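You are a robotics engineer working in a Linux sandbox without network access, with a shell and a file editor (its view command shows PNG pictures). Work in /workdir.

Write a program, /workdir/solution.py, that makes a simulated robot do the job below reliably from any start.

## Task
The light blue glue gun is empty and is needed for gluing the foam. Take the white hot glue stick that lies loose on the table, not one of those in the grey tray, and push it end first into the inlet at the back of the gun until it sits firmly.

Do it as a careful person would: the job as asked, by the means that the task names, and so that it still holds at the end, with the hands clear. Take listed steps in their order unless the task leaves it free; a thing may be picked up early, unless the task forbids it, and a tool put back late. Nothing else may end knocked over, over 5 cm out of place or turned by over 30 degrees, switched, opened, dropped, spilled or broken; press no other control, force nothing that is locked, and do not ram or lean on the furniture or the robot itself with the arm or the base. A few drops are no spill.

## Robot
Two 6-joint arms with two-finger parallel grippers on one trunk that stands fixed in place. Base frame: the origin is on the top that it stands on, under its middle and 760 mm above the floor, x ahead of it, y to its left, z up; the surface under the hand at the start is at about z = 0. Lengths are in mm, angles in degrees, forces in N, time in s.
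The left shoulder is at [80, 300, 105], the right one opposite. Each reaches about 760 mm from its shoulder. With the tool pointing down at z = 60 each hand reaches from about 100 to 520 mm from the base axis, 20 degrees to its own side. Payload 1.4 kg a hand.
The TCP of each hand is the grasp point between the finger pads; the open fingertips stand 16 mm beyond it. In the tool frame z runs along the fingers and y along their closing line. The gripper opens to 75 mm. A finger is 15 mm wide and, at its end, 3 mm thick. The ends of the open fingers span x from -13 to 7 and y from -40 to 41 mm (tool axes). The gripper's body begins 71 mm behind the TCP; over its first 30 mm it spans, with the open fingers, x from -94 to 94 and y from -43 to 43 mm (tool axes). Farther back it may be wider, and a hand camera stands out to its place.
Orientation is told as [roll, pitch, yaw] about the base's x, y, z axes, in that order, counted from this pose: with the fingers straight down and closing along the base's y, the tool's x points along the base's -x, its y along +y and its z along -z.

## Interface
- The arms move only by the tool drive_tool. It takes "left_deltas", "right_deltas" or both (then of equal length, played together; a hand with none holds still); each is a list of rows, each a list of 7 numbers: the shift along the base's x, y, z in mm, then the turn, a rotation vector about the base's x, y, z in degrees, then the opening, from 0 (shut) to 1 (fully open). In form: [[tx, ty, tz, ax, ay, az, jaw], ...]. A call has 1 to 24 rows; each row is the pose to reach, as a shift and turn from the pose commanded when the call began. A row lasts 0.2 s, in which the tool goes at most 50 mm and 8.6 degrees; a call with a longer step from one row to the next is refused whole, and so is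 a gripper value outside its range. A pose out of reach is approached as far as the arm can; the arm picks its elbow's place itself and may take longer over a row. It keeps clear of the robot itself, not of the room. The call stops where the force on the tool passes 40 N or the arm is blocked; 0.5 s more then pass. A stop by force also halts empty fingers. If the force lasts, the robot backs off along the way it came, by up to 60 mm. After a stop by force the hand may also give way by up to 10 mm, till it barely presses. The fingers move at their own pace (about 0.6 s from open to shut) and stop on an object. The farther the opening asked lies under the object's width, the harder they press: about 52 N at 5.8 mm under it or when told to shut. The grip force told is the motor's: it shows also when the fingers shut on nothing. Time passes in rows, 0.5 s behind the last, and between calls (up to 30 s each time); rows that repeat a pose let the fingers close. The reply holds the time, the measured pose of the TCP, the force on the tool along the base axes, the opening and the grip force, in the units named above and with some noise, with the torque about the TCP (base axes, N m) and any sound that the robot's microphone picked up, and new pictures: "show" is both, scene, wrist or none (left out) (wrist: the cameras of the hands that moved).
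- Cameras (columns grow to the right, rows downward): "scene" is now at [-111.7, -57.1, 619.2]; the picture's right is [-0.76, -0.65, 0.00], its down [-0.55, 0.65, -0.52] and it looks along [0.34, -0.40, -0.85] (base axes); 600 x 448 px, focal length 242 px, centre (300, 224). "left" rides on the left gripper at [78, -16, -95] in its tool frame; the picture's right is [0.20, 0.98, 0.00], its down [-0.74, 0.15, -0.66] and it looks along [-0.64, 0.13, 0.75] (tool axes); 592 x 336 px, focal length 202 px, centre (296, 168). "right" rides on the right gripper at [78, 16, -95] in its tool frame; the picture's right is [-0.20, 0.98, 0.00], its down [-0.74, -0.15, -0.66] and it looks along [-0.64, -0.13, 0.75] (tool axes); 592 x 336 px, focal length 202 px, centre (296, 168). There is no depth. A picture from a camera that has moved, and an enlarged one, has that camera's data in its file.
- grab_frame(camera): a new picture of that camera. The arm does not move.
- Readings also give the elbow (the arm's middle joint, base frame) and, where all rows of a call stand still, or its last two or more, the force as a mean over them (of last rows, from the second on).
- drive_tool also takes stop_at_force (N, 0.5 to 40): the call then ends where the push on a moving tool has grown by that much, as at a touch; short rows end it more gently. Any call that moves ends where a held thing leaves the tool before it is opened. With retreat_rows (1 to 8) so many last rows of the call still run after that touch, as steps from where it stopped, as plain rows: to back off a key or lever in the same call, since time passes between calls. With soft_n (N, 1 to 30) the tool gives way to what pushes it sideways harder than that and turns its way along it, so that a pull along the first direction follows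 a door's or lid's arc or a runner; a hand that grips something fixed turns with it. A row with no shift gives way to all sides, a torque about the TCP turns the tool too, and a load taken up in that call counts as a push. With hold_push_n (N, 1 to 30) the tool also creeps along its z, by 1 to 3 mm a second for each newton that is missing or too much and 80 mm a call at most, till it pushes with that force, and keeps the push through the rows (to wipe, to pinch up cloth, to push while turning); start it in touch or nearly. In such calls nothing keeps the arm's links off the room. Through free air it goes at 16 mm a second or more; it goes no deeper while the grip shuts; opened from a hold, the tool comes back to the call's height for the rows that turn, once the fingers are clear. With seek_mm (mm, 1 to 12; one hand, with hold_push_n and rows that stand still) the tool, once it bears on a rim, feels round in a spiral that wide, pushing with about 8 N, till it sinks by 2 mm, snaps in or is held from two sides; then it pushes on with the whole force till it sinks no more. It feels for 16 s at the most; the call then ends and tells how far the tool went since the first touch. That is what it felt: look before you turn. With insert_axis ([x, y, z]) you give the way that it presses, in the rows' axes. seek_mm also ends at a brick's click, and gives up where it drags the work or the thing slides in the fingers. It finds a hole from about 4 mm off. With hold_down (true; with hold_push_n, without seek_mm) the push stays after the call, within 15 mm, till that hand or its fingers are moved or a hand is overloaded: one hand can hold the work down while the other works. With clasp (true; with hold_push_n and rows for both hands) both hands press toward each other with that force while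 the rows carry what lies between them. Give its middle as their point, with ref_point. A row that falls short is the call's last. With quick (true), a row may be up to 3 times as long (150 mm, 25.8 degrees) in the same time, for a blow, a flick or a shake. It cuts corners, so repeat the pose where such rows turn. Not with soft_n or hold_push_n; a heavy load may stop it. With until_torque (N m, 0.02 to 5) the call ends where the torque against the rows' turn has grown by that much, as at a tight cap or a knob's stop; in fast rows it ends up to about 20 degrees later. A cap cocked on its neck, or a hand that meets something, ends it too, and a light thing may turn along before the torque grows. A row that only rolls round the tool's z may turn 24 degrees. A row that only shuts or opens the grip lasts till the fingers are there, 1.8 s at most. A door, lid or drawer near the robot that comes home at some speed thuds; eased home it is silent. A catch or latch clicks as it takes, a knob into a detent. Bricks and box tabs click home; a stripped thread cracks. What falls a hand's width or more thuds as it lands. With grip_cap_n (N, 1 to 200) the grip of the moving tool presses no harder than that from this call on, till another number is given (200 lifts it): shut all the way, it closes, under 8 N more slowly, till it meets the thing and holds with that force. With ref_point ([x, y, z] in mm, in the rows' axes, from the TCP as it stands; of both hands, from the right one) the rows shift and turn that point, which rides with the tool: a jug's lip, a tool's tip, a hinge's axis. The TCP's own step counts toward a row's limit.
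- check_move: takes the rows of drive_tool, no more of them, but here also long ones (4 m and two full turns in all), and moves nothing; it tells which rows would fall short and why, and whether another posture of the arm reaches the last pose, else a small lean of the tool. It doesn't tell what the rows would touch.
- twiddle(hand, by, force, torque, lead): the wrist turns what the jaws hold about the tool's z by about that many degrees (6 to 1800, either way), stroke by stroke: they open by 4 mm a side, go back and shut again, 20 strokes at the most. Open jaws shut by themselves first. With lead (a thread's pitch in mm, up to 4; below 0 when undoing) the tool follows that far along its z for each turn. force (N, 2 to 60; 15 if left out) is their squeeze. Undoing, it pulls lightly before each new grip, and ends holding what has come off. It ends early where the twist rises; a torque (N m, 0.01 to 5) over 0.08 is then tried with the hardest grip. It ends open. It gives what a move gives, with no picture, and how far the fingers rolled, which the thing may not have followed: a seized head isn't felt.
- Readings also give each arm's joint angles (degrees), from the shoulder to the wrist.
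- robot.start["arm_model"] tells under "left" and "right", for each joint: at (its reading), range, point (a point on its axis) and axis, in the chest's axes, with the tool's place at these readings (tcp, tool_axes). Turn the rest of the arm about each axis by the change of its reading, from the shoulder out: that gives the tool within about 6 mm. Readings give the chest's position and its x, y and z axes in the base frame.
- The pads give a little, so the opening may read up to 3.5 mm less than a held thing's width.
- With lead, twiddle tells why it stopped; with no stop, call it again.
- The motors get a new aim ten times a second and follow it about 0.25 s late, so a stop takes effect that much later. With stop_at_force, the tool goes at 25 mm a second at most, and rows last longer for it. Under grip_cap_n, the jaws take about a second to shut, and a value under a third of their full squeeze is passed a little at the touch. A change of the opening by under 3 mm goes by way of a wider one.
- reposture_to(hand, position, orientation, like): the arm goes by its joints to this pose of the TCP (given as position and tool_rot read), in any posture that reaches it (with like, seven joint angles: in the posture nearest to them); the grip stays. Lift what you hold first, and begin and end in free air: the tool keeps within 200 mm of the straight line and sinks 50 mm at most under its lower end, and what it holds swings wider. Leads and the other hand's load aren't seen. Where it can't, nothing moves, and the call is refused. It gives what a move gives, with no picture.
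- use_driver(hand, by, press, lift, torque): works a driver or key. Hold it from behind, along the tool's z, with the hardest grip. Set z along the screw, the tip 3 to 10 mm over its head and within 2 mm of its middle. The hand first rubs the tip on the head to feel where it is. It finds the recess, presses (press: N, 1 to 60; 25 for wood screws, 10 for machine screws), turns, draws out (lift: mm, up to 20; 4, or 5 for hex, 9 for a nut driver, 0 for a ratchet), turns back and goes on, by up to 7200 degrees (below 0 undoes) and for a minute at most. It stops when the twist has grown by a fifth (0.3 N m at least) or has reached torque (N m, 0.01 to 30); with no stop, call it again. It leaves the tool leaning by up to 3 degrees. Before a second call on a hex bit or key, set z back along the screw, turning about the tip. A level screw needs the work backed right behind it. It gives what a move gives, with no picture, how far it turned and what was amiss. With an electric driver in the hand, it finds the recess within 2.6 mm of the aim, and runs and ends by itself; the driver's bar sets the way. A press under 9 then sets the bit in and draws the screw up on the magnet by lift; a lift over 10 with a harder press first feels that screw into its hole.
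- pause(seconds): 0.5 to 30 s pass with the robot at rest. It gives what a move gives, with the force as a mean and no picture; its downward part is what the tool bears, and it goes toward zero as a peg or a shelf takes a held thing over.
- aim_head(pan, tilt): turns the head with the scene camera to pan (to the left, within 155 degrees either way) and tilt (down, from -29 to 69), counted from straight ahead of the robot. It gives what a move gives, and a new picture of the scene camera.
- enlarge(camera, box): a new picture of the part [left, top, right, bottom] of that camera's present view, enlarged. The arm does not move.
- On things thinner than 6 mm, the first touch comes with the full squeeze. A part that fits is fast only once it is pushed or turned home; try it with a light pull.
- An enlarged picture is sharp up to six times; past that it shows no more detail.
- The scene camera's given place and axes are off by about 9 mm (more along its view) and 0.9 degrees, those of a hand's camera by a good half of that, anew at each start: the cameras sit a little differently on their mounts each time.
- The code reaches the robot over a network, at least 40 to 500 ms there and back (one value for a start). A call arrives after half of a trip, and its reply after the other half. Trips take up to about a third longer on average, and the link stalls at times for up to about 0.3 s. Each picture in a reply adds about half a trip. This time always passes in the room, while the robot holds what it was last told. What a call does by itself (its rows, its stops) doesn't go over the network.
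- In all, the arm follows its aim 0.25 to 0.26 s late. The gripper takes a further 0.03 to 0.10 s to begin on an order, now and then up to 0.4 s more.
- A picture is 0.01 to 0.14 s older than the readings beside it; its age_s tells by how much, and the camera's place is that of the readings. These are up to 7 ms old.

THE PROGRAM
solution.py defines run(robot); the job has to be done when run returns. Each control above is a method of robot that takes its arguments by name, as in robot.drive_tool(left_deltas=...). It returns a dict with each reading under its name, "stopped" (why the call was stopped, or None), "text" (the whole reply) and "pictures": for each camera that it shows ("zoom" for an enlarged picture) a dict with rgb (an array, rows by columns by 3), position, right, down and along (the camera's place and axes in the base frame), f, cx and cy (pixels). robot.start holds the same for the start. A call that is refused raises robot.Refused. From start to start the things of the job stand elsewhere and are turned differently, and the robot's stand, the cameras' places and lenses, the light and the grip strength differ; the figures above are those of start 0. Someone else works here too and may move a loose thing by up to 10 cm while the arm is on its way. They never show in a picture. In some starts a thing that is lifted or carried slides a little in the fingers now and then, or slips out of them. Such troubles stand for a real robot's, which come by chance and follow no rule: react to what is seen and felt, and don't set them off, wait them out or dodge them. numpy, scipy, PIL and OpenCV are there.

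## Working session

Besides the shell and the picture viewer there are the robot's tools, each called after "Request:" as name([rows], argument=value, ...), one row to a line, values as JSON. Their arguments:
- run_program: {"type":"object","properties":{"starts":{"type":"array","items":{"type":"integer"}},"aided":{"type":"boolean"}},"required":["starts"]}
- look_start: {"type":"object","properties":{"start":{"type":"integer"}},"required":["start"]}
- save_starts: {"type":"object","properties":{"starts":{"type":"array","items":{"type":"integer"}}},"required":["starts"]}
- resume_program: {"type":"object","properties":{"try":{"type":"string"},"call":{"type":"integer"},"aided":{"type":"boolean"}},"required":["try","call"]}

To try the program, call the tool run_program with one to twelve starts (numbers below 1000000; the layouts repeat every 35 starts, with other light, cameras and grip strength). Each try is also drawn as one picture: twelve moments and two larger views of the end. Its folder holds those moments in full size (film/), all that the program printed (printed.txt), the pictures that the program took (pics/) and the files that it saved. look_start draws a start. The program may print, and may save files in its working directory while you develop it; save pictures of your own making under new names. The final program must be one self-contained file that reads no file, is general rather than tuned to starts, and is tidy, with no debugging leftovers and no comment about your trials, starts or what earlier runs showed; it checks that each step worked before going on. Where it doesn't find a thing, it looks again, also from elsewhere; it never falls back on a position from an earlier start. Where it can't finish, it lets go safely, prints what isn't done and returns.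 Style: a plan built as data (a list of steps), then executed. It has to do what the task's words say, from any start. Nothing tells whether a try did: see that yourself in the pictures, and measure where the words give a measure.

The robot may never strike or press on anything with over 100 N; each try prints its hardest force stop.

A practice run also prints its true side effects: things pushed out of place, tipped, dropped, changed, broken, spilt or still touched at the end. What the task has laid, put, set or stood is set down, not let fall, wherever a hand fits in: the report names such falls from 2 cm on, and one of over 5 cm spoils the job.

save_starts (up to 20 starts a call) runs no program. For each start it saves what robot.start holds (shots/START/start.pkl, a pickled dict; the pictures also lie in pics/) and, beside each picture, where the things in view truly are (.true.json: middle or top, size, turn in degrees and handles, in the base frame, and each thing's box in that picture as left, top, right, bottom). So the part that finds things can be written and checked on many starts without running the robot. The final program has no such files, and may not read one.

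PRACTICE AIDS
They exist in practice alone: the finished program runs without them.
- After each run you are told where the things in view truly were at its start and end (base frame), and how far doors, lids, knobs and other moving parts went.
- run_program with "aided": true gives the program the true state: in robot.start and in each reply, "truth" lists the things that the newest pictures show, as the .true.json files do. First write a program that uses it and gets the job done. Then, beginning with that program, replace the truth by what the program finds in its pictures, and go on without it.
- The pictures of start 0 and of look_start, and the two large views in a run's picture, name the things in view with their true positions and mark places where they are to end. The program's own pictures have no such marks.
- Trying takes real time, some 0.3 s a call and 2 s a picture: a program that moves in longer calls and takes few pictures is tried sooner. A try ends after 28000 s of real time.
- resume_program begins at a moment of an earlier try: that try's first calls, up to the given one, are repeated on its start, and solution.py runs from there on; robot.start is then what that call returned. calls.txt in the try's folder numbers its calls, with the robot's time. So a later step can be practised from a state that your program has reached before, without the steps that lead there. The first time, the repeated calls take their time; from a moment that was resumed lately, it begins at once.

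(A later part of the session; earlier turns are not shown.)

Request:
run_program(starts=[35,36,37,38,39,40,41,42,43,44,45,46], aided=true)

```text
start 35: the program ran to its end; ended at 6 s after 5 calls; force stops 0; side effects: none; picture: runs/009_start35/film.png
truly, at the start (base frame, mm): glue gun inlet top [288.0, -177.0, 69.0], turned -84.0 degrees; bamboo board middle [361.0, 284.0, 8.0], turned -97.0 degrees; glue gun cord middle [346.0, -352.0, 6.0]; card fence middle [300.0, 300.0, 16.0], turned -126.0 degrees; felt pen middle [301.0, 237.0, 21.0], turned -37.0 degrees; glue gun middle [282.0, -194.0, 53.0], turned 68.0 degrees; glue gun trigger middle [284.0, -187.0, 29.0], turned to -0.0 degrees (shut 0.0, open 24.0); glue gun plug middle [558.0, -370.0, 45.0], turned -90.0 degrees; long foam slab middle [565.0, 270.0, 11.0], turned -96.0 degrees; foam crumb middle [545.0, 398.0, 3.0], turned -25.0 degrees; pen cap middle [254.0, 174.0, 22.0], turned -37.0 degrees; foam crumb middle [508.0, 152.0, 3.0], turned -75.0 degrees; pen cap middle [540.0, -167.0, 10.0], turned 179.0 degrees; pen cap middle [570.0, -171.0, 10.0], turned 180.0 degrees; hot glue stick middle [430.0, -85.0, 7.0], turned -5.0 degrees; hot glue stick middle [446.0, -87.0, 7.0], turned -4.0 degrees
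truly, at the end (base frame, mm): hot glue stick middle [106.0, -120.0, 4.0], turned -71.0 degrees; glue gun inlet top [288.0, -177.0, 69.0], turned -84.0 degrees; bamboo board middle [361.0, 284.0, 8.0], turned -97.0 degrees; card fence middle [300.0, 300.0, 16.0], turned -126.0 degrees; felt pen middle [301.0, 237.0, 21.0], turned -37.0 degrees; long foam slab middle [565.0, 270.0, 11.0], turned -96.0 degrees; foam crumb middle [545.0, 398.0, 3.0], turned -25.0 degrees; pen cap middle [254.0, 174.0, 22.0], turned -37.0 degrees; foam crumb middle [508.0, 152.0, 3.0], turned -75.0 degrees; craft chick middle [581.0, 436.0, 38.0], turned -104.0 degrees; small foam block middle [538.0, 85.0, 11.0], turned -81.0 degrees; card offcut middle [438.0, 45.0, 0.0], turned -70.0 degrees; foam egg middle [552.0, 515.0, 27.0], turned -160.0 degrees; card offcut middle [410.0, 36.0, 0.0], turned 0.0 degrees; foam wing middle [660.0, 346.0, 5.0], turned -110.0 degrees; foam wing middle [667.0, 311.0, 5.0], turned 75.0 degrees
truly, parts that move: glue gun trigger turns from 0 (shut) to 24 (open) degrees: -0 at the start, -0 to -0 on the way, -0 at the end

start 36: the program ran to its end; ended at 4 s after 5 calls; force stops 0; side effects: none; picture: runs/009_start36/film.png
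truly, at the start (base frame, mm): glue gun inlet top [283.0, -183.0, 69.0], turned -91.0 degrees; bamboo board middle [311.0, 284.0, 8.0], turned -97.0 degrees; glue gun plug middle [508.0, -370.0, 45.0], turned -90.0 degrees; glue gun cord middle [296.0, -347.0, 6.0]; long foam slab middle [515.0, 270.0, 11.0], turned -96.0 degrees; glue gun middle [274.0, -200.0, 53.0], turned 62.0 degrees; glue gun trigger middle [278.0, -193.0, 29.0], turned to -0.0 degrees (shut 0.0, open 24.0); card fence middle [250.0, 300.0, 16.0], turned -126.0 degrees; pen cap middle [490.0, -167.0, 10.0], turned 179.0 degrees; felt pen middle [251.0, 237.0, 21.0], turned -37.0 degrees; foam crumb middle [458.0, 152.0, 3.0], turned -75.0 degrees; pen cap middle [520.0, -171.0, 10.0], turned 180.0 degrees; craft chick middle [531.0, 436.0, 38.0], turned -104.0 degrees; socket switch middle [587.0, -370.0, 38.0], turned to -11.0 degrees (shut -11.0, open 11.0); pen cap middle [550.0, -167.0, 10.0], turned -180.0 degrees; hot glue stick middle [396.0, -87.0, 7.0], turned -4.0 degrees
truly, at the end (base frame, mm): hot glue stick middle [108.0, -105.0, 4.0], turned -75.0 degrees; glue gun inlet top [283.0, -183.0, 69.0], turned -91.0 degrees; bamboo board middle [311.0, 284.0, 8.0], turned -97.0 degrees; long foam slab middle [515.0, 270.0, 11.0], turned -96.0 degrees; card fence middle [250.0, 300.0, 16.0], turned -126.0 degrees; felt pen middle [251.0, 237.0, 21.0], turned -37.0 degrees; foam crumb middle [458.0, 152.0, 3.0], turned -75.0 degrees; craft chick middle [531.0, 436.0, 38.0], turned -104.0 degrees; foam wing middle [610.0, 346.0, 5.0], turned -110.0 degrees; foam wing middle [617.0, 311.0, 5.0], turned 75.0 degrees; pen cap middle [204.0, 174.0, 22.0], turned -37.0 degrees; small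 foam block middle [488.0, 85.0, 11.0], turned -81.0 degrees; foam egg middle [502.0, 515.0, 27.0], turned -160.0 degrees; foam flower middle [623.0, 235.0, 5.0], turned -90.0 degrees; foam wing middle [644.0, 304.0, 5.0], turned 115.0 degrees; foam wing middle [641.0, 339.0, 5.0], turned -52.0 degrees
truly, parts that move: glue gun trigger turns from 0 (shut) to 24 (open) degrees: -0 at the start, -0 to -0 on the way, -0 at the end; socket switch turns from -11 (shut) to 11 (open) degrees: -11 at the start, -11 to -11 on the way, -11 at the end

start 37: the program ran to its end; ended at 5 s after 5 calls; force stops 0; side effects: none; picture: runs/009_start37/film.png
truly, at the start (base frame, mm): hot glue stick middle [439.0, -281.0, 4.0], turned -95.0 degrees; glue gun inlet top [268.0, -179.0, 71.0], turned 75.0 degrees; glue gun plug middle [508.0, -320.0, 45.0], turned -90.0 degrees; glue gun cord middle [327.0, -259.0, 7.0]; bamboo board middle [311.0, 334.0, 8.0], turned -97.0 degrees; long foam slab middle [515.0, 320.0, 11.0], turned -96.0 degrees; foam crumb middle [458.0, 202.0, 3.0], turned -75.0 degrees; felt pen middle [251.0, 287.0, 21.0], turned -37.0 degrees; glue gun middle [280.0, -165.0, 55.0], turned -126.0 degrees; card fence middle [250.0, 350.0, 16.0], turned -126.0 degrees; socket switch middle [587.0, -320.0, 38.0], turned to -11.0 degrees (shut -11.0, open 11.0); foam crumb middle [495.0, 448.0, 3.0], turned -25.0 degrees; small foam block middle [488.0, 135.0, 11.0], turned -81.0 degrees; pen cap middle [490.0, -117.0, 10.0], turned 179.0 degrees; pen cap middle [204.0, 224.0, 22.0], turned -37.0 degrees; card offcut middle [388.0, 95.0, 0.0], turned -70.0 degrees
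truly, at the end (base frame, mm): hot glue stick middle [439.0, -281.0, 4.0], turned -95.0 degrees; glue gun inlet top [268.0, -179.0, 71.0], turned 75.0 degrees; bamboo board middle [311.0, 334.0, 8.0], turned -97.0 degrees; long foam slab middle [515.0, 320.0, 11.0], turned -96.0 degrees; foam crumb middle [458.0, 202.0, 3.0], turned -75.0 degrees; felt pen middle [251.0, 287.0, 21.0], turned -37.0 degrees; card fence middle [250.0, 350.0, 16.0], turned -126.0 degrees; foam crumb middle [495.0, 448.0, 3.0], turned -25.0 degrees; small foam block middle [488.0, 135.0, 11.0], turned -81.0 degrees; pen cap middle [204.0, 224.0, 22.0], turned -37.0 degrees; card offcut middle [388.0, 95.0, 0.0], turned -70.0 degrees; craft chick middle [531.0, 486.0, 38.0], turned -104.0 degrees; card offcut middle [416.0, 86.0, 0.0], turned 70.0 degrees; card offcut middle [360.0, 86.0, 0.0], turned 0.0 degrees; foam flower middle [623.0, 285.0, 5.0], turned -90.0 degrees; foam wing middle [617.0, 361.0, 5.0], turned 75.0 degrees
truly, parts that move: socket switch turns from -11 (shut) to 11 (open) degrees: -11 at the start, -11 to -11 on the way, -11 at the end

start 38: the program ran to its end; ended at 6 s after 5 calls; force stops 0; side effects: none; picture: runs/009_start38/film.png
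truly, at the start (base frame, mm): glue gun inlet top [358.0, -104.0, 70.0], turned -71.0 degrees; glue gun cord middle [355.0, -288.0, 6.0]; bamboo board middle [361.0, 334.0, 8.0], turned -97.0 degrees; felt pen middle [301.0, 287.0, 21.0], turned -37.0 degrees; card fence middle [300.0, 350.0, 16.0], turned -126.0 degrees; glue gun plug middle [558.0, -320.0, 45.0], turned -90.0 degrees; foam crumb middle [508.0, 202.0, 3.0], turned -75.0 degrees; glue gun middle [355.0, -122.0, 54.0], turned 82.0 degrees; pen cap middle [254.0, 224.0, 22.0], turned -37.0 degrees; long foam slab middle [565.0, 320.0, 11.0], turned -96.0 degrees; glue gun trigger middle [357.0, -115.0, 30.0], turned to -0.0 degrees (shut 0.0, open 24.0); card offcut middle [438.0, 95.0, 0.0], turned -70.0 degrees; small foam block middle [538.0, 135.0, 11.0], turned -81.0 degrees; card offcut middle [410.0, 86.0, 0.0], turned 0.0 degrees; pen cap middle [540.0, -117.0, 10.0], turned 179.0 degrees; socket switch middle [637.0, -320.0, 38.0], turned to -11.0 degrees (shut -11.0, open 11.0)
truly, at the end (base frame, mm): hot glue stick middle [167.0, -95.0, 4.0], turned 95.0 degrees; glue gun inlet top [358.0, -104.0, 70.0], turned -71.0 degrees; bamboo board middle [361.0, 334.0, 8.0], turned -97.0 degrees; felt pen middle [301.0, 287.0, 21.0], turned -37.0 degrees; card fence middle [300.0, 350.0, 16.0], turned -126.0 degrees; foam crumb middle [508.0, 202.0, 3.0], turned -75.0 degrees; pen cap middle [254.0, 224.0, 22.0], turned -37.0 degrees; long foam slab middle [565.0, 320.0, 11.0], turned -96.0 degrees; card offcut middle [438.0, 95.0, 0.0], turned -70.0 degrees; small foam block middle [538.0, 135.0, 11.0], turned -81.0 degrees; card offcut middle [410.0, 86.0, 0.0], turned 0.0 degrees; card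 offcut middle [466.0, 86.0, 0.0], turned 70.0 degrees; craft chick middle [581.0, 486.0, 38.0], turned -104.0 degrees; foam flower middle [673.0, 285.0, 5.0], turned -90.0 degrees; foam wing middle [667.0, 361.0, 5.0], turned 75.0 degrees; foam wing middle [660.0, 396.0, 5.0], turned -110.0 degrees
truly, parts that move: glue gun trigger turns from 0 (shut) to 24 (open) degrees: -0 at the start, -0 to -0 on the way, -0 at the end; socket switch turns from -11 (shut) to 11 (open) degrees: -11 at the start, -11 to -11 on the way, -11 at the end

start 39: the program ran to its end; ended at 6 s after 5 calls; force stops 0; side effects: none; picture: runs/009_start39/film.png
truly, at the start (base frame, mm): hot glue stick middle [159.0, -137.0, 4.0], turned -71.0 degrees; glue gun inlet top [347.0, -174.0, 71.0], turned -81.0 degrees; bamboo board middle [361.0, 284.0, 8.0], turned -97.0 degrees; glue gun middle [342.0, -192.0, 55.0], turned 73.0 degrees; glue gun cord middle [350.0, -341.0, 7.0]; card fence middle [300.0, 300.0, 16.0], turned -126.0 degrees; glue gun trigger middle [344.0, -185.0, 31.0], turned to -0.0 degrees (shut 0.0, open 24.0); felt pen middle [301.0, 237.0, 21.0], turned -37.0 degrees; glue gun plug middle [558.0, -370.0, 45.0], turned -90.0 degrees; long foam slab middle [565.0, 270.0, 11.0], turned -96.0 degrees; wire stand middle [360.0, -133.0, 9.0], turned to -0.0 degrees (shut 0.0, open 125.0); foam crumb middle [545.0, 398.0, 3.0], turned -25.0 degrees; pen cap middle [254.0, 174.0, 22.0], turned -37.0 degrees; foam crumb middle [508.0, 152.0, 3.0], turned -75.0 degrees; pen cap middle [540.0, -167.0, 10.0], turned 179.0 degrees; pen cap middle [570.0, -171.0, 10.0], turned 180.0 degrees
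truly, at the end (base frame, mm): hot glue stick middle [159.0, -137.0, 4.0], turned -71.0 degrees; glue gun inlet top [347.0, -174.0, 71.0], turned -81.0 degrees; bamboo board middle [361.0, 284.0, 8.0], turned -97.0 degrees; card fence middle [300.0, 300.0, 16.0], turned -126.0 degrees; felt pen middle [301.0, 237.0, 21.0], turned -37.0 degrees; long foam slab middle [565.0, 270.0, 11.0], turned -96.0 degrees; foam crumb middle [545.0, 398.0, 3.0], turned -25.0 degrees; pen cap middle [254.0, 174.0, 22.0], turned -37.0 degrees; foam crumb middle [508.0, 152.0, 3.0], turned -75.0 degrees; craft chick middle [581.0, 436.0, 38.0], turned -104.0 degrees; small foam block middle [538.0, 85.0, 11.0], turned -81.0 degrees; card offcut middle [438.0, 45.0, 0.0], turned -70.0 degrees; foam egg middle [552.0, 515.0, 27.0], turned -160.0 degrees; foam crumb middle [610.0, 150.0, 3.0], turned 25.0 degrees; card offcut middle [410.0, 36.0, 0.0], turned 0.0 degrees; foam wing middle [660.0, 346.0, 5.0], turned -110.0 degrees
truly, parts that move: glue gun trigger turns from 0 (shut) to 24 (open) degrees: -0 at the start, -0 to -0 on the way, -0 at the end; wire stand turns from 0 (shut) to 125 (open) degrees: -0 at the start, -0 to -0 on the way, -0 at the end

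start 40: the program ran to its end; ended at 5 s after 5 calls; force stops 0; side effects: none; picture: runs/009_start40/film.png
truly, at the start (base frame, mm): hot glue stick middle [493.0, -282.0, 4.0], turned 125.0 degrees; glue gun inlet top [299.0, -304.0, 70.0], turned 114.0 degrees; glue gun middle [299.0, -286.0, 55.0], turned -89.0 degrees; glue gun trigger middle [301.0, -294.0, 31.0], turned to -0.0 degrees (shut 0.0, open 24.0); bamboo board middle [361.0, 234.0, 8.0], turned -97.0 degrees; glue gun cord middle [349.0, -362.0, 7.0]; card fence middle [300.0, 250.0, 16.0], turned -126.0 degrees; wire stand middle [304.0, -349.0, 11.0], turned to -0.0 degrees (shut 0.0, open 125.0); felt pen middle [301.0, 187.0, 21.0], turned -37.0 degrees; pen cap middle [540.0, -217.0, 10.0], turned 179.0 degrees; foam crumb middle [545.0, 348.0, 3.0], turned -25.0 degrees; hot glue stick middle [430.0, -135.0, 7.0], turned -5.0 degrees; hot glue stick middle [446.0, -137.0, 7.0], turned -4.0 degrees; glue stick tray middle [455.0, -135.0, 8.0], turned -94.0 degrees; hot glue stick middle [462.0, -135.0, 7.0], turned -3.0 degrees; hot glue stick middle [478.0, -137.0, 7.0], turned -5.0 degrees
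truly, at the end (base frame, mm): hot glue stick middle [493.0, -282.0, 4.0], turned 125.0 degrees; glue gun inlet top [299.0, -304.0, 70.0], turned 114.0 degrees; bamboo board middle [361.0, 234.0, 8.0], turned -97.0 degrees; card fence middle [300.0, 250.0, 16.0], turned -126.0 degrees; felt pen middle [301.0, 187.0, 21.0], turned -37.0 degrees; foam crumb middle [545.0, 348.0, 3.0], turned -25.0 degrees; long foam slab middle [565.0, 220.0, 11.0], turned -96.0 degrees; craft chick middle [581.0, 386.0, 38.0], turned -104.0 degrees; foam egg middle [552.0, 465.0, 27.0], turned -160.0 degrees; pen cap middle [254.0, 124.0, 22.0], turned -37.0 degrees; foam crumb middle [508.0, 102.0, 3.0], turned -75.0 degrees; foam wing middle [660.0, 296.0, 5.0], turned -110.0 degrees; foam ball middle [545.0, 527.0, 20.0], turned -90.0 degrees; foam wing middle [667.0, 261.0, 5.0], turned 75.0 degrees; egg tray middle [585.0, 512.0, 7.0], turned -90.0 degrees; foam crumb middle [610.0, 100.0, 3.0], turned 25.0 degrees
truly, parts that move: glue gun trigger turns from 0 (shut) to 24 (open) degrees: -0 at the start, -0 to -0 on the way, -0 at the end; wire stand turns from 0 (shut) to 125 (open) degrees: -0 at the start, -0 to -0 on the way, -0 at the end

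start 41: the program ran to its end; ended at 5 s after 5 calls; force stops 0; side effects: none; picture: runs/009_start41/film.png
truly, at the start (base frame, mm): glue gun inlet top [280.0, -97.0, 69.0], turned -69.0 degrees; bamboo board middle [361.0, 334.0, 8.0], turned -97.0 degrees; glue gun cord middle [347.0, -295.0, 6.0]; felt pen middle [301.0, 287.0, 21.0], turned -37.0 degrees; card fence middle [300.0, 350.0, 16.0], turned -126.0 degrees; foam crumb middle [508.0, 202.0, 3.0], turned -75.0 degrees; glue gun plug middle [558.0, -320.0, 45.0], turned -90.0 degrees; pen cap middle [254.0, 224.0, 22.0], turned -37.0 degrees; long foam slab middle [565.0, 320.0, 11.0], turned -96.0 degrees; glue gun middle [279.0, -115.0, 53.0], turned 84.0 degrees; card offcut middle [438.0, 95.0, 0.0], turned -70.0 degrees; small foam block middle [538.0, 135.0, 11.0], turned -81.0 degrees; card offcut middle [410.0, 86.0, 0.0], turned 0.0 degrees; glue gun trigger middle [279.0, -107.0, 29.0], turned to -0.0 degrees (shut 0.0, open 24.0); card offcut middle [466.0, 86.0, 0.0], turned 70.0 degrees; socket switch middle [637.0, -320.0, 38.0], turned to -11.0 degrees (shut -11.0, open 11.0)
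truly, at the end (base frame, mm): hot glue stick middle [89.0, -91.0, 4.0], turned 71.0 degrees; glue gun inlet top [280.0, -97.0, 69.0], turned -69.0 degrees; bamboo board middle [361.0, 334.0, 8.0], turned -97.0 degrees; felt pen middle [301.0, 287.0, 21.0], turned -37.0 degrees; card fence middle [300.0, 350.0, 16.0], turned -126.0 degrees; foam crumb middle [508.0, 202.0, 3.0], turned -75.0 degrees; pen cap middle [254.0, 224.0, 22.0], turned -37.0 degrees; long foam slab middle [565.0, 320.0, 11.0], turned -96.0 degrees; card offcut middle [438.0, 95.0, 0.0], turned -70.0 degrees; small foam block middle [538.0, 135.0, 11.0], turned -81.0 degrees; card offcut middle [410.0, 86.0, 0.0], turned 0.0 degrees; card offcut middle [466.0, 86.0, 0.0], turned 70.0 degrees; craft chick middle [581.0, 486.0, 38.0], turned -104.0 degrees; foam flower middle [673.0, 285.0, 5.0], turned -90.0 degrees; foam wing middle [667.0, 361.0, 5.0], turned 75.0 degrees; foam wing middle [660.0, 396.0, 5.0], turned -110.0 degrees
truly, parts that move: glue gun trigger turns from 0 (shut) to 24 (open) degrees: -0 at the start, -0 to -0 on the way, -0 at the end; socket switch turns from -11 (shut) to 11 (open) degrees: -11 at the start, -11 to -11 on the way, -11 at the end

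start 42: the program ran to its end; ended at 5 s after 5 calls; force stops 0; side effects: none; picture: runs/009_start42/film.png
truly, at the start (base frame, mm): glue gun inlet top [234.0, -147.0, 69.0], turned -80.0 degrees; bamboo board middle [311.0, 284.0, 8.0], turned -97.0 degrees; long foam slab middle [515.0, 270.0, 11.0], turned -96.0 degrees; glue gun plug middle [508.0, -370.0, 45.0], turned -90.0 degrees; glue gun cord middle [298.0, -346.0, 6.0]; card fence middle [250.0, 300.0, 16.0], turned -126.0 degrees; felt pen middle [251.0, 237.0, 21.0], turned -37.0 degrees; foam crumb middle [458.0, 152.0, 3.0], turned -75.0 degrees; pen cap middle [490.0, -167.0, 10.0], turned 179.0 degrees; craft chick middle [531.0, 436.0, 38.0], turned -104.0 degrees; pen cap middle [520.0, -171.0, 10.0], turned 180.0 degrees; socket switch middle [587.0, -370.0, 38.0], turned to -11.0 degrees (shut -11.0, open 11.0); glue gun middle [228.0, -165.0, 53.0], turned 73.0 degrees; pen cap middle [550.0, -167.0, 10.0], turned -180.0 degrees; wiggle eye middle [607.0, 276.0, 6.0], turned -90.0 degrees; foam wing middle [610.0, 346.0, 5.0], turned -110.0 degrees
truly, at the end (base frame, mm): hot glue stick middle [48.0, -104.0, 4.0], turned 100.0 degrees; glue gun inlet top [234.0, -147.0, 69.0], turned -80.0 degrees; bamboo board middle [311.0, 284.0, 8.0], turned -97.0 degrees; long foam slab middle [515.0, 270.0, 11.0], turned -96.0 degrees; card fence middle [250.0, 300.0, 16.0], turned -126.0 degrees; felt pen middle [251.0, 237.0, 21.0], turned -37.0 degrees; foam crumb middle [458.0, 152.0, 3.0], turned -75.0 degrees; wiggle eye middle [607.0, 276.0, 6.0], turned -90.0 degrees; foam wing middle [610.0, 346.0, 5.0], turned -110.0 degrees; foam wing middle [617.0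, 311.0, 5.0], turned 75.0 degrees; pen cap middle [204.0, 174.0, 22.0], turned -37.0 degrees; small foam block middle [488.0, 85.0, 11.0], turned -81.0 degrees; foam egg middle [502.0, 515.0, 27.0], turned -160.0 degrees; foam flower middle [623.0, 235.0, 5.0], turned -90.0 degrees; foam wing middle [644.0, 304.0, 5.0], turned 115.0 degrees; foam wing middle [641.0, 339.0, 5.0], turned -52.0 degrees
truly, parts that move: socket switch turns from -11 (shut) to 11 (open) degrees: -11 at the start, -11 to -11 on the way, -11 at the end

start 43: the program ran to its end; ended at 6 s after 5 calls; force stops 0; side effects: none; picture: runs/009_start43/film.png
truly, at the start (base frame, mm): hot glue stick middle [464.0, -226.0, 4.0], turned -96.0 degrees; glue gun inlet top [277.0, -165.0, 71.0], turned 89.0 degrees; bamboo board middle [361.0, 334.0, 8.0], turned -97.0 degrees; glue gun cord middle [367.0, -251.0, 6.0]; felt pen middle [301.0, 287.0, 21.0], turned -37.0 degrees; card fence middle [300.0, 350.0, 16.0], turned -126.0 degrees; pen cap middle [254.0, 224.0, 22.0], turned -37.0 degrees; glue gun plug middle [558.0, -320.0, 45.0], turned -90.0 degrees; long foam slab middle [565.0, 320.0, 11.0], turned -96.0 degrees; glue gun middle [286.0, -149.0, 55.0], turned -113.0 degrees; glue gun trigger middle [284.0, -157.0, 31.0], turned to -0.0 degrees (shut 0.0, open 24.0); card offcut middle [438.0, 95.0, 0.0], turned -70.0 degrees; small foam block middle [538.0, 135.0, 11.0], turned -81.0 degrees; card offcut middle [410.0, 86.0, 0.0], turned 0.0 degrees; card offcut middle [466.0, 86.0, 0.0], turned 70.0 degrees; pen cap middle [540.0, -117.0, 10.0], turned 179.0 degrees
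truly, at the end (base frame, mm): hot glue stick middle [464.0, -226.0, 4.0], turned -96.0 degrees; glue gun inlet top [277.0, -165.0, 71.0], turned 89.0 degrees; bamboo board middle [361.0, 334.0, 8.0], turned -97.0 degrees; felt pen middle [301.0, 287.0, 21.0], turned -37.0 degrees; card fence middle [300.0, 350.0, 16.0], turned -126.0 degrees; pen cap middle [254.0, 224.0, 22.0], turned -37.0 degrees; long foam slab middle [565.0, 320.0, 11.0], turned -96.0 degrees; card offcut middle [438.0, 95.0, 0.0], turned -70.0 degrees; small foam block middle [538.0, 135.0, 11.0], turned -81.0 degrees; card offcut middle [410.0, 86.0, 0.0], turned 0.0 degrees; card offcut middle [466.0, 86.0, 0.0], turned 70.0 degrees; craft chick middle [581.0, 486.0, 38.0], turned -104.0 degrees; foam flower middle [673.0, 285.0, 5.0], turned -90.0 degrees; foam wing middle [667.0, 361.0, 5.0], turned 75.0 degrees; foam wing middle [660.0, 396.0, 5.0], turned -110.0 degrees; drip tile middle [330.0, 25.0, 3.0], turned -107.0 degrees
truly, parts that move: glue gun trigger turns from 0 (shut) to 24 (open) degrees: -0 at the start, -0 to -0 on the way, -0 at the end

start 44: the program ran to its end; ended at 6 s after 5 calls; force stops 0; side effects: none; picture: runs/009_start44/film.png
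truly, at the start (base frame, mm): hot glue stick middle [200.0, -384.0, 4.0], turned -80.0 degrees; glue gun inlet top [191.0, -193.0, 69.0], turned 26.0 degrees; bamboo board middle [361.0, 284.0, 8.0], turned -97.0 degrees; card fence middle [300.0, 300.0, 16.0], turned -126.0 degrees; felt pen middle [301.0, 237.0, 21.0], turned -37.0 degrees; long foam slab middle [565.0, 270.0, 11.0], turned -96.0 degrees; foam crumb middle [508.0, 152.0, 3.0], turned -75.0 degrees; pen cap middle [254.0, 174.0, 22.0], turned -37.0 degrees; small foam block middle [538.0, 85.0, 11.0], turned -81.0 degrees; card offcut middle [438.0, 45.0, 0.0], turned -70.0 degrees; foam egg middle [552.0, 515.0, 27.0], turned -160.0 degrees; card offcut middle [410.0, 36.0, 0.0], turned 0.0 degrees; foam wing middle [660.0, 346.0, 5.0], turned -110.0 degrees; foam wing middle [667.0, 311.0, 5.0], turned 75.0 degrees; card offcut middle [466.0, 36.0, 0.0], turned 70.0 degrees; foam flower middle [673.0, 235.0, 5.0], turned -90.0 degrees
truly, at the end (base frame, mm): hot glue stick middle [200.0, -384.0, 4.0], turned -80.0 degrees; glue gun inlet top [191.0, -193.0, 69.0], turned 26.0 degrees; bamboo board middle [361.0, 284.0, 8.0], turned -97.0 degrees; card fence middle [300.0, 300.0, 16.0], turned -126.0 degrees; felt pen middle [301.0, 237.0, 21.0], turned -37.0 degrees; long foam slab middle [565.0, 270.0, 11.0], turned -96.0 degrees; foam crumb middle [508.0, 152.0, 3.0], turned -75.0 degrees; pen cap middle [254.0, 174.0, 22.0], turned -37.0 degrees; craft chick middle [581.0, 436.0, 38.0], turned -104.0 degrees; small foam block middle [538.0, 85.0, 11.0], turned -81.0 degrees; card offcut middle [438.0, 45.0, 0.0], turned -70.0 degrees; foam egg middle [552.0, 515.0, 27.0], turned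 -160.0 degrees; card offcut middle [410.0, 36.0, 0.0], turned 0.0 degrees; foam wing middle [660.0, 346.0, 5.0], turned -110.0 degrees; foam wing middle [667.0, 311.0, 5.0], turned 75.0 degrees; card offcut middle [466.0, 36.0, 0.0], turned 70.0 degrees

start 45: the program ran to its end; ended at 6 s after 5 calls; force stops 0; side effects: none; picture: runs/009_start45/film.png
truly, at the start (base frame, mm): hot glue stick middle [477.0, -243.0, 4.0], turned -79.0 degrees; glue gun inlet top [298.0, -174.0, 71.0], turned 92.0 degrees; bamboo board middle [361.0, 284.0, 8.0], turned -97.0 degrees; glue gun cord middle [373.0, -282.0, 6.0]; card fence middle [300.0, 300.0, 16.0], turned -126.0 degrees; felt pen middle [301.0, 237.0, 21.0], turned -37.0 degrees; glue gun middle [306.0, -157.0, 55.0], turned -116.0 degrees; glue gun trigger middle [302.0, -165.0, 31.0], turned to -0.0 degrees (shut 0.0, open 24.0); glue gun plug middle [558.0, -370.0, 45.0], turned -90.0 degrees; long foam slab middle [565.0, 270.0, 11.0], turned -96.0 degrees; pen cap middle [254.0, 174.0, 22.0], turned -37.0 degrees; foam crumb middle [508.0, 152.0, 3.0], turned -75.0 degrees; pen cap middle [540.0, -167.0, 10.0], turned 179.0 degrees; pen cap middle [570.0, -171.0, 10.0], turned 180.0 degrees; hot glue stick middle [430.0, -85.0, 7.0], turned -5.0 degrees; hot glue stick middle [446.0, -87.0, 7.0], turned -4.0 degrees
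truly, at the end (base frame, mm): hot glue stick middle [477.0, -243.0, 4.0], turned -79.0 degrees; glue gun inlet top [298.0, -174.0, 71.0], turned 92.0 degrees; bamboo board middle [361.0, 284.0, 8.0], turned -97.0 degrees; card fence middle [300.0, 300.0, 16.0], turned -126.0 degrees; felt pen middle [301.0, 237.0, 21.0], turned -37.0 degrees; long foam slab middle [565.0, 270.0, 11.0], turned -96.0 degrees; pen cap middle [254.0, 174.0, 22.0], turned -37.0 degrees; foam crumb middle [508.0, 152.0, 3.0], turned -75.0 degrees; craft chick middle [581.0, 436.0, 38.0], turned -104.0 degrees; small foam block middle [538.0, 85.0, 11.0], turned -81.0 degrees; card offcut middle [438.0, 45.0, 0.0], turned -70.0 degrees; foam egg middle [552.0, 515.0, 27.0], turned -160.0 degrees; card offcut middle [410.0, 36.0, 0.0], turned 0.0 degrees; foam wing middle [660.0, 346.0, 5.0], turned -110.0 degrees; foam wing middle [667.0, 311.0, 5.0], turned 75.0 degrees; card offcut middle [466.0, 36.0, 0.0], turned 70.0 degrees
truly, parts that move: glue gun trigger turns from 0 (shut) to 24 (open) degrees: -0 at the start, -0 to -0 on the way, -0 at the end

start 46: the program ran to its end; ended at 5 s after 5 calls; force stops 0; side effects: none; picture: runs/009_start46/film.png
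truly, at the start (base frame, mm): hot glue stick middle [278.0, -444.0, 4.0], turned -39.0 degrees; glue gun inlet top [274.0, -253.0, 70.0], turned 23.0 degrees; bamboo board middle [311.0, 284.0, 8.0], turned -97.0 degrees; long foam slab middle [515.0, 270.0, 11.0], turned -96.0 degrees; card fence middle [250.0, 300.0, 16.0], turned -126.0 degrees; felt pen middle [251.0, 237.0, 21.0], turned -37.0 degrees; foam crumb middle [458.0, 152.0, 3.0], turned -75.0 degrees; foam wing middle [610.0, 346.0, 5.0], turned -110.0 degrees; foam crumb middle [560.0, 150.0, 3.0], turned 25.0 degrees; foam wing middle [617.0, 311.0, 5.0], turned 75.0 degrees; pen cap middle [204.0, 174.0, 22.0], turned -37.0 degrees; small foam block middle [488.0, 85.0, 11.0], turned -81.0 degrees; foam egg middle [502.0, 515.0, 27.0], turned -160.0 degrees; foam flower middle [623.0, 235.0, 5.0], turned -90.0 degrees; foam wing middle [644.0, 304.0, 5.0], turned 115.0 degrees; foam wing middle [641.0, 339.0, 5.0], turned -52.0 degrees
truly, at the end (base frame, mm): hot glue stick middle [278.0, -444.0, 4.0], turned -39.0 degrees; glue gun inlet top [274.0, -253.0, 70.0], turned 23.0 degrees; bamboo board middle [311.0, 284.0, 8.0], turned -97.0 degrees; long foam slab middle [515.0, 270.0, 11.0], turned -96.0 degrees; card fence middle [250.0, 300.0, 16.0], turned -126.0 degrees; felt pen middle [251.0, 237.0, 21.0], turned -37.0 degrees; foam crumb middle [458.0, 152.0, 3.0], turned -75.0 degrees; foam wing middle [610.0, 346.0, 5.0], turned -110.0 degrees; foam crumb middle [560.0, 150.0, 3.0], turned 25.0 degrees; foam wing middle [617.0, 311.0, 5.0], turned 75.0 degrees; pen cap middle [204.0, 174.0, 22.0], turned -37.0 degrees; small foam block middle [488.0, 85.0, 11.0], turned -81.0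 degrees; foam egg middle [502.0, 515.0, 27.0], turned -160.0 degrees; foam flower middle [623.0, 235.0, 5.0], turned -90.0 degrees; foam wing middle [644.0, 304.0, 5.0], turned 115.0 degrees; foam wing middle [641.0, 339.0, 5.0], turned -52.0 degrees
```

```bash
cd /workdir; mkdir -p data; for d in runs/009_start*; do s=${d##*start}; cp $d/log.pkl data/$s.pkl; done
```

```text
(no output)
```

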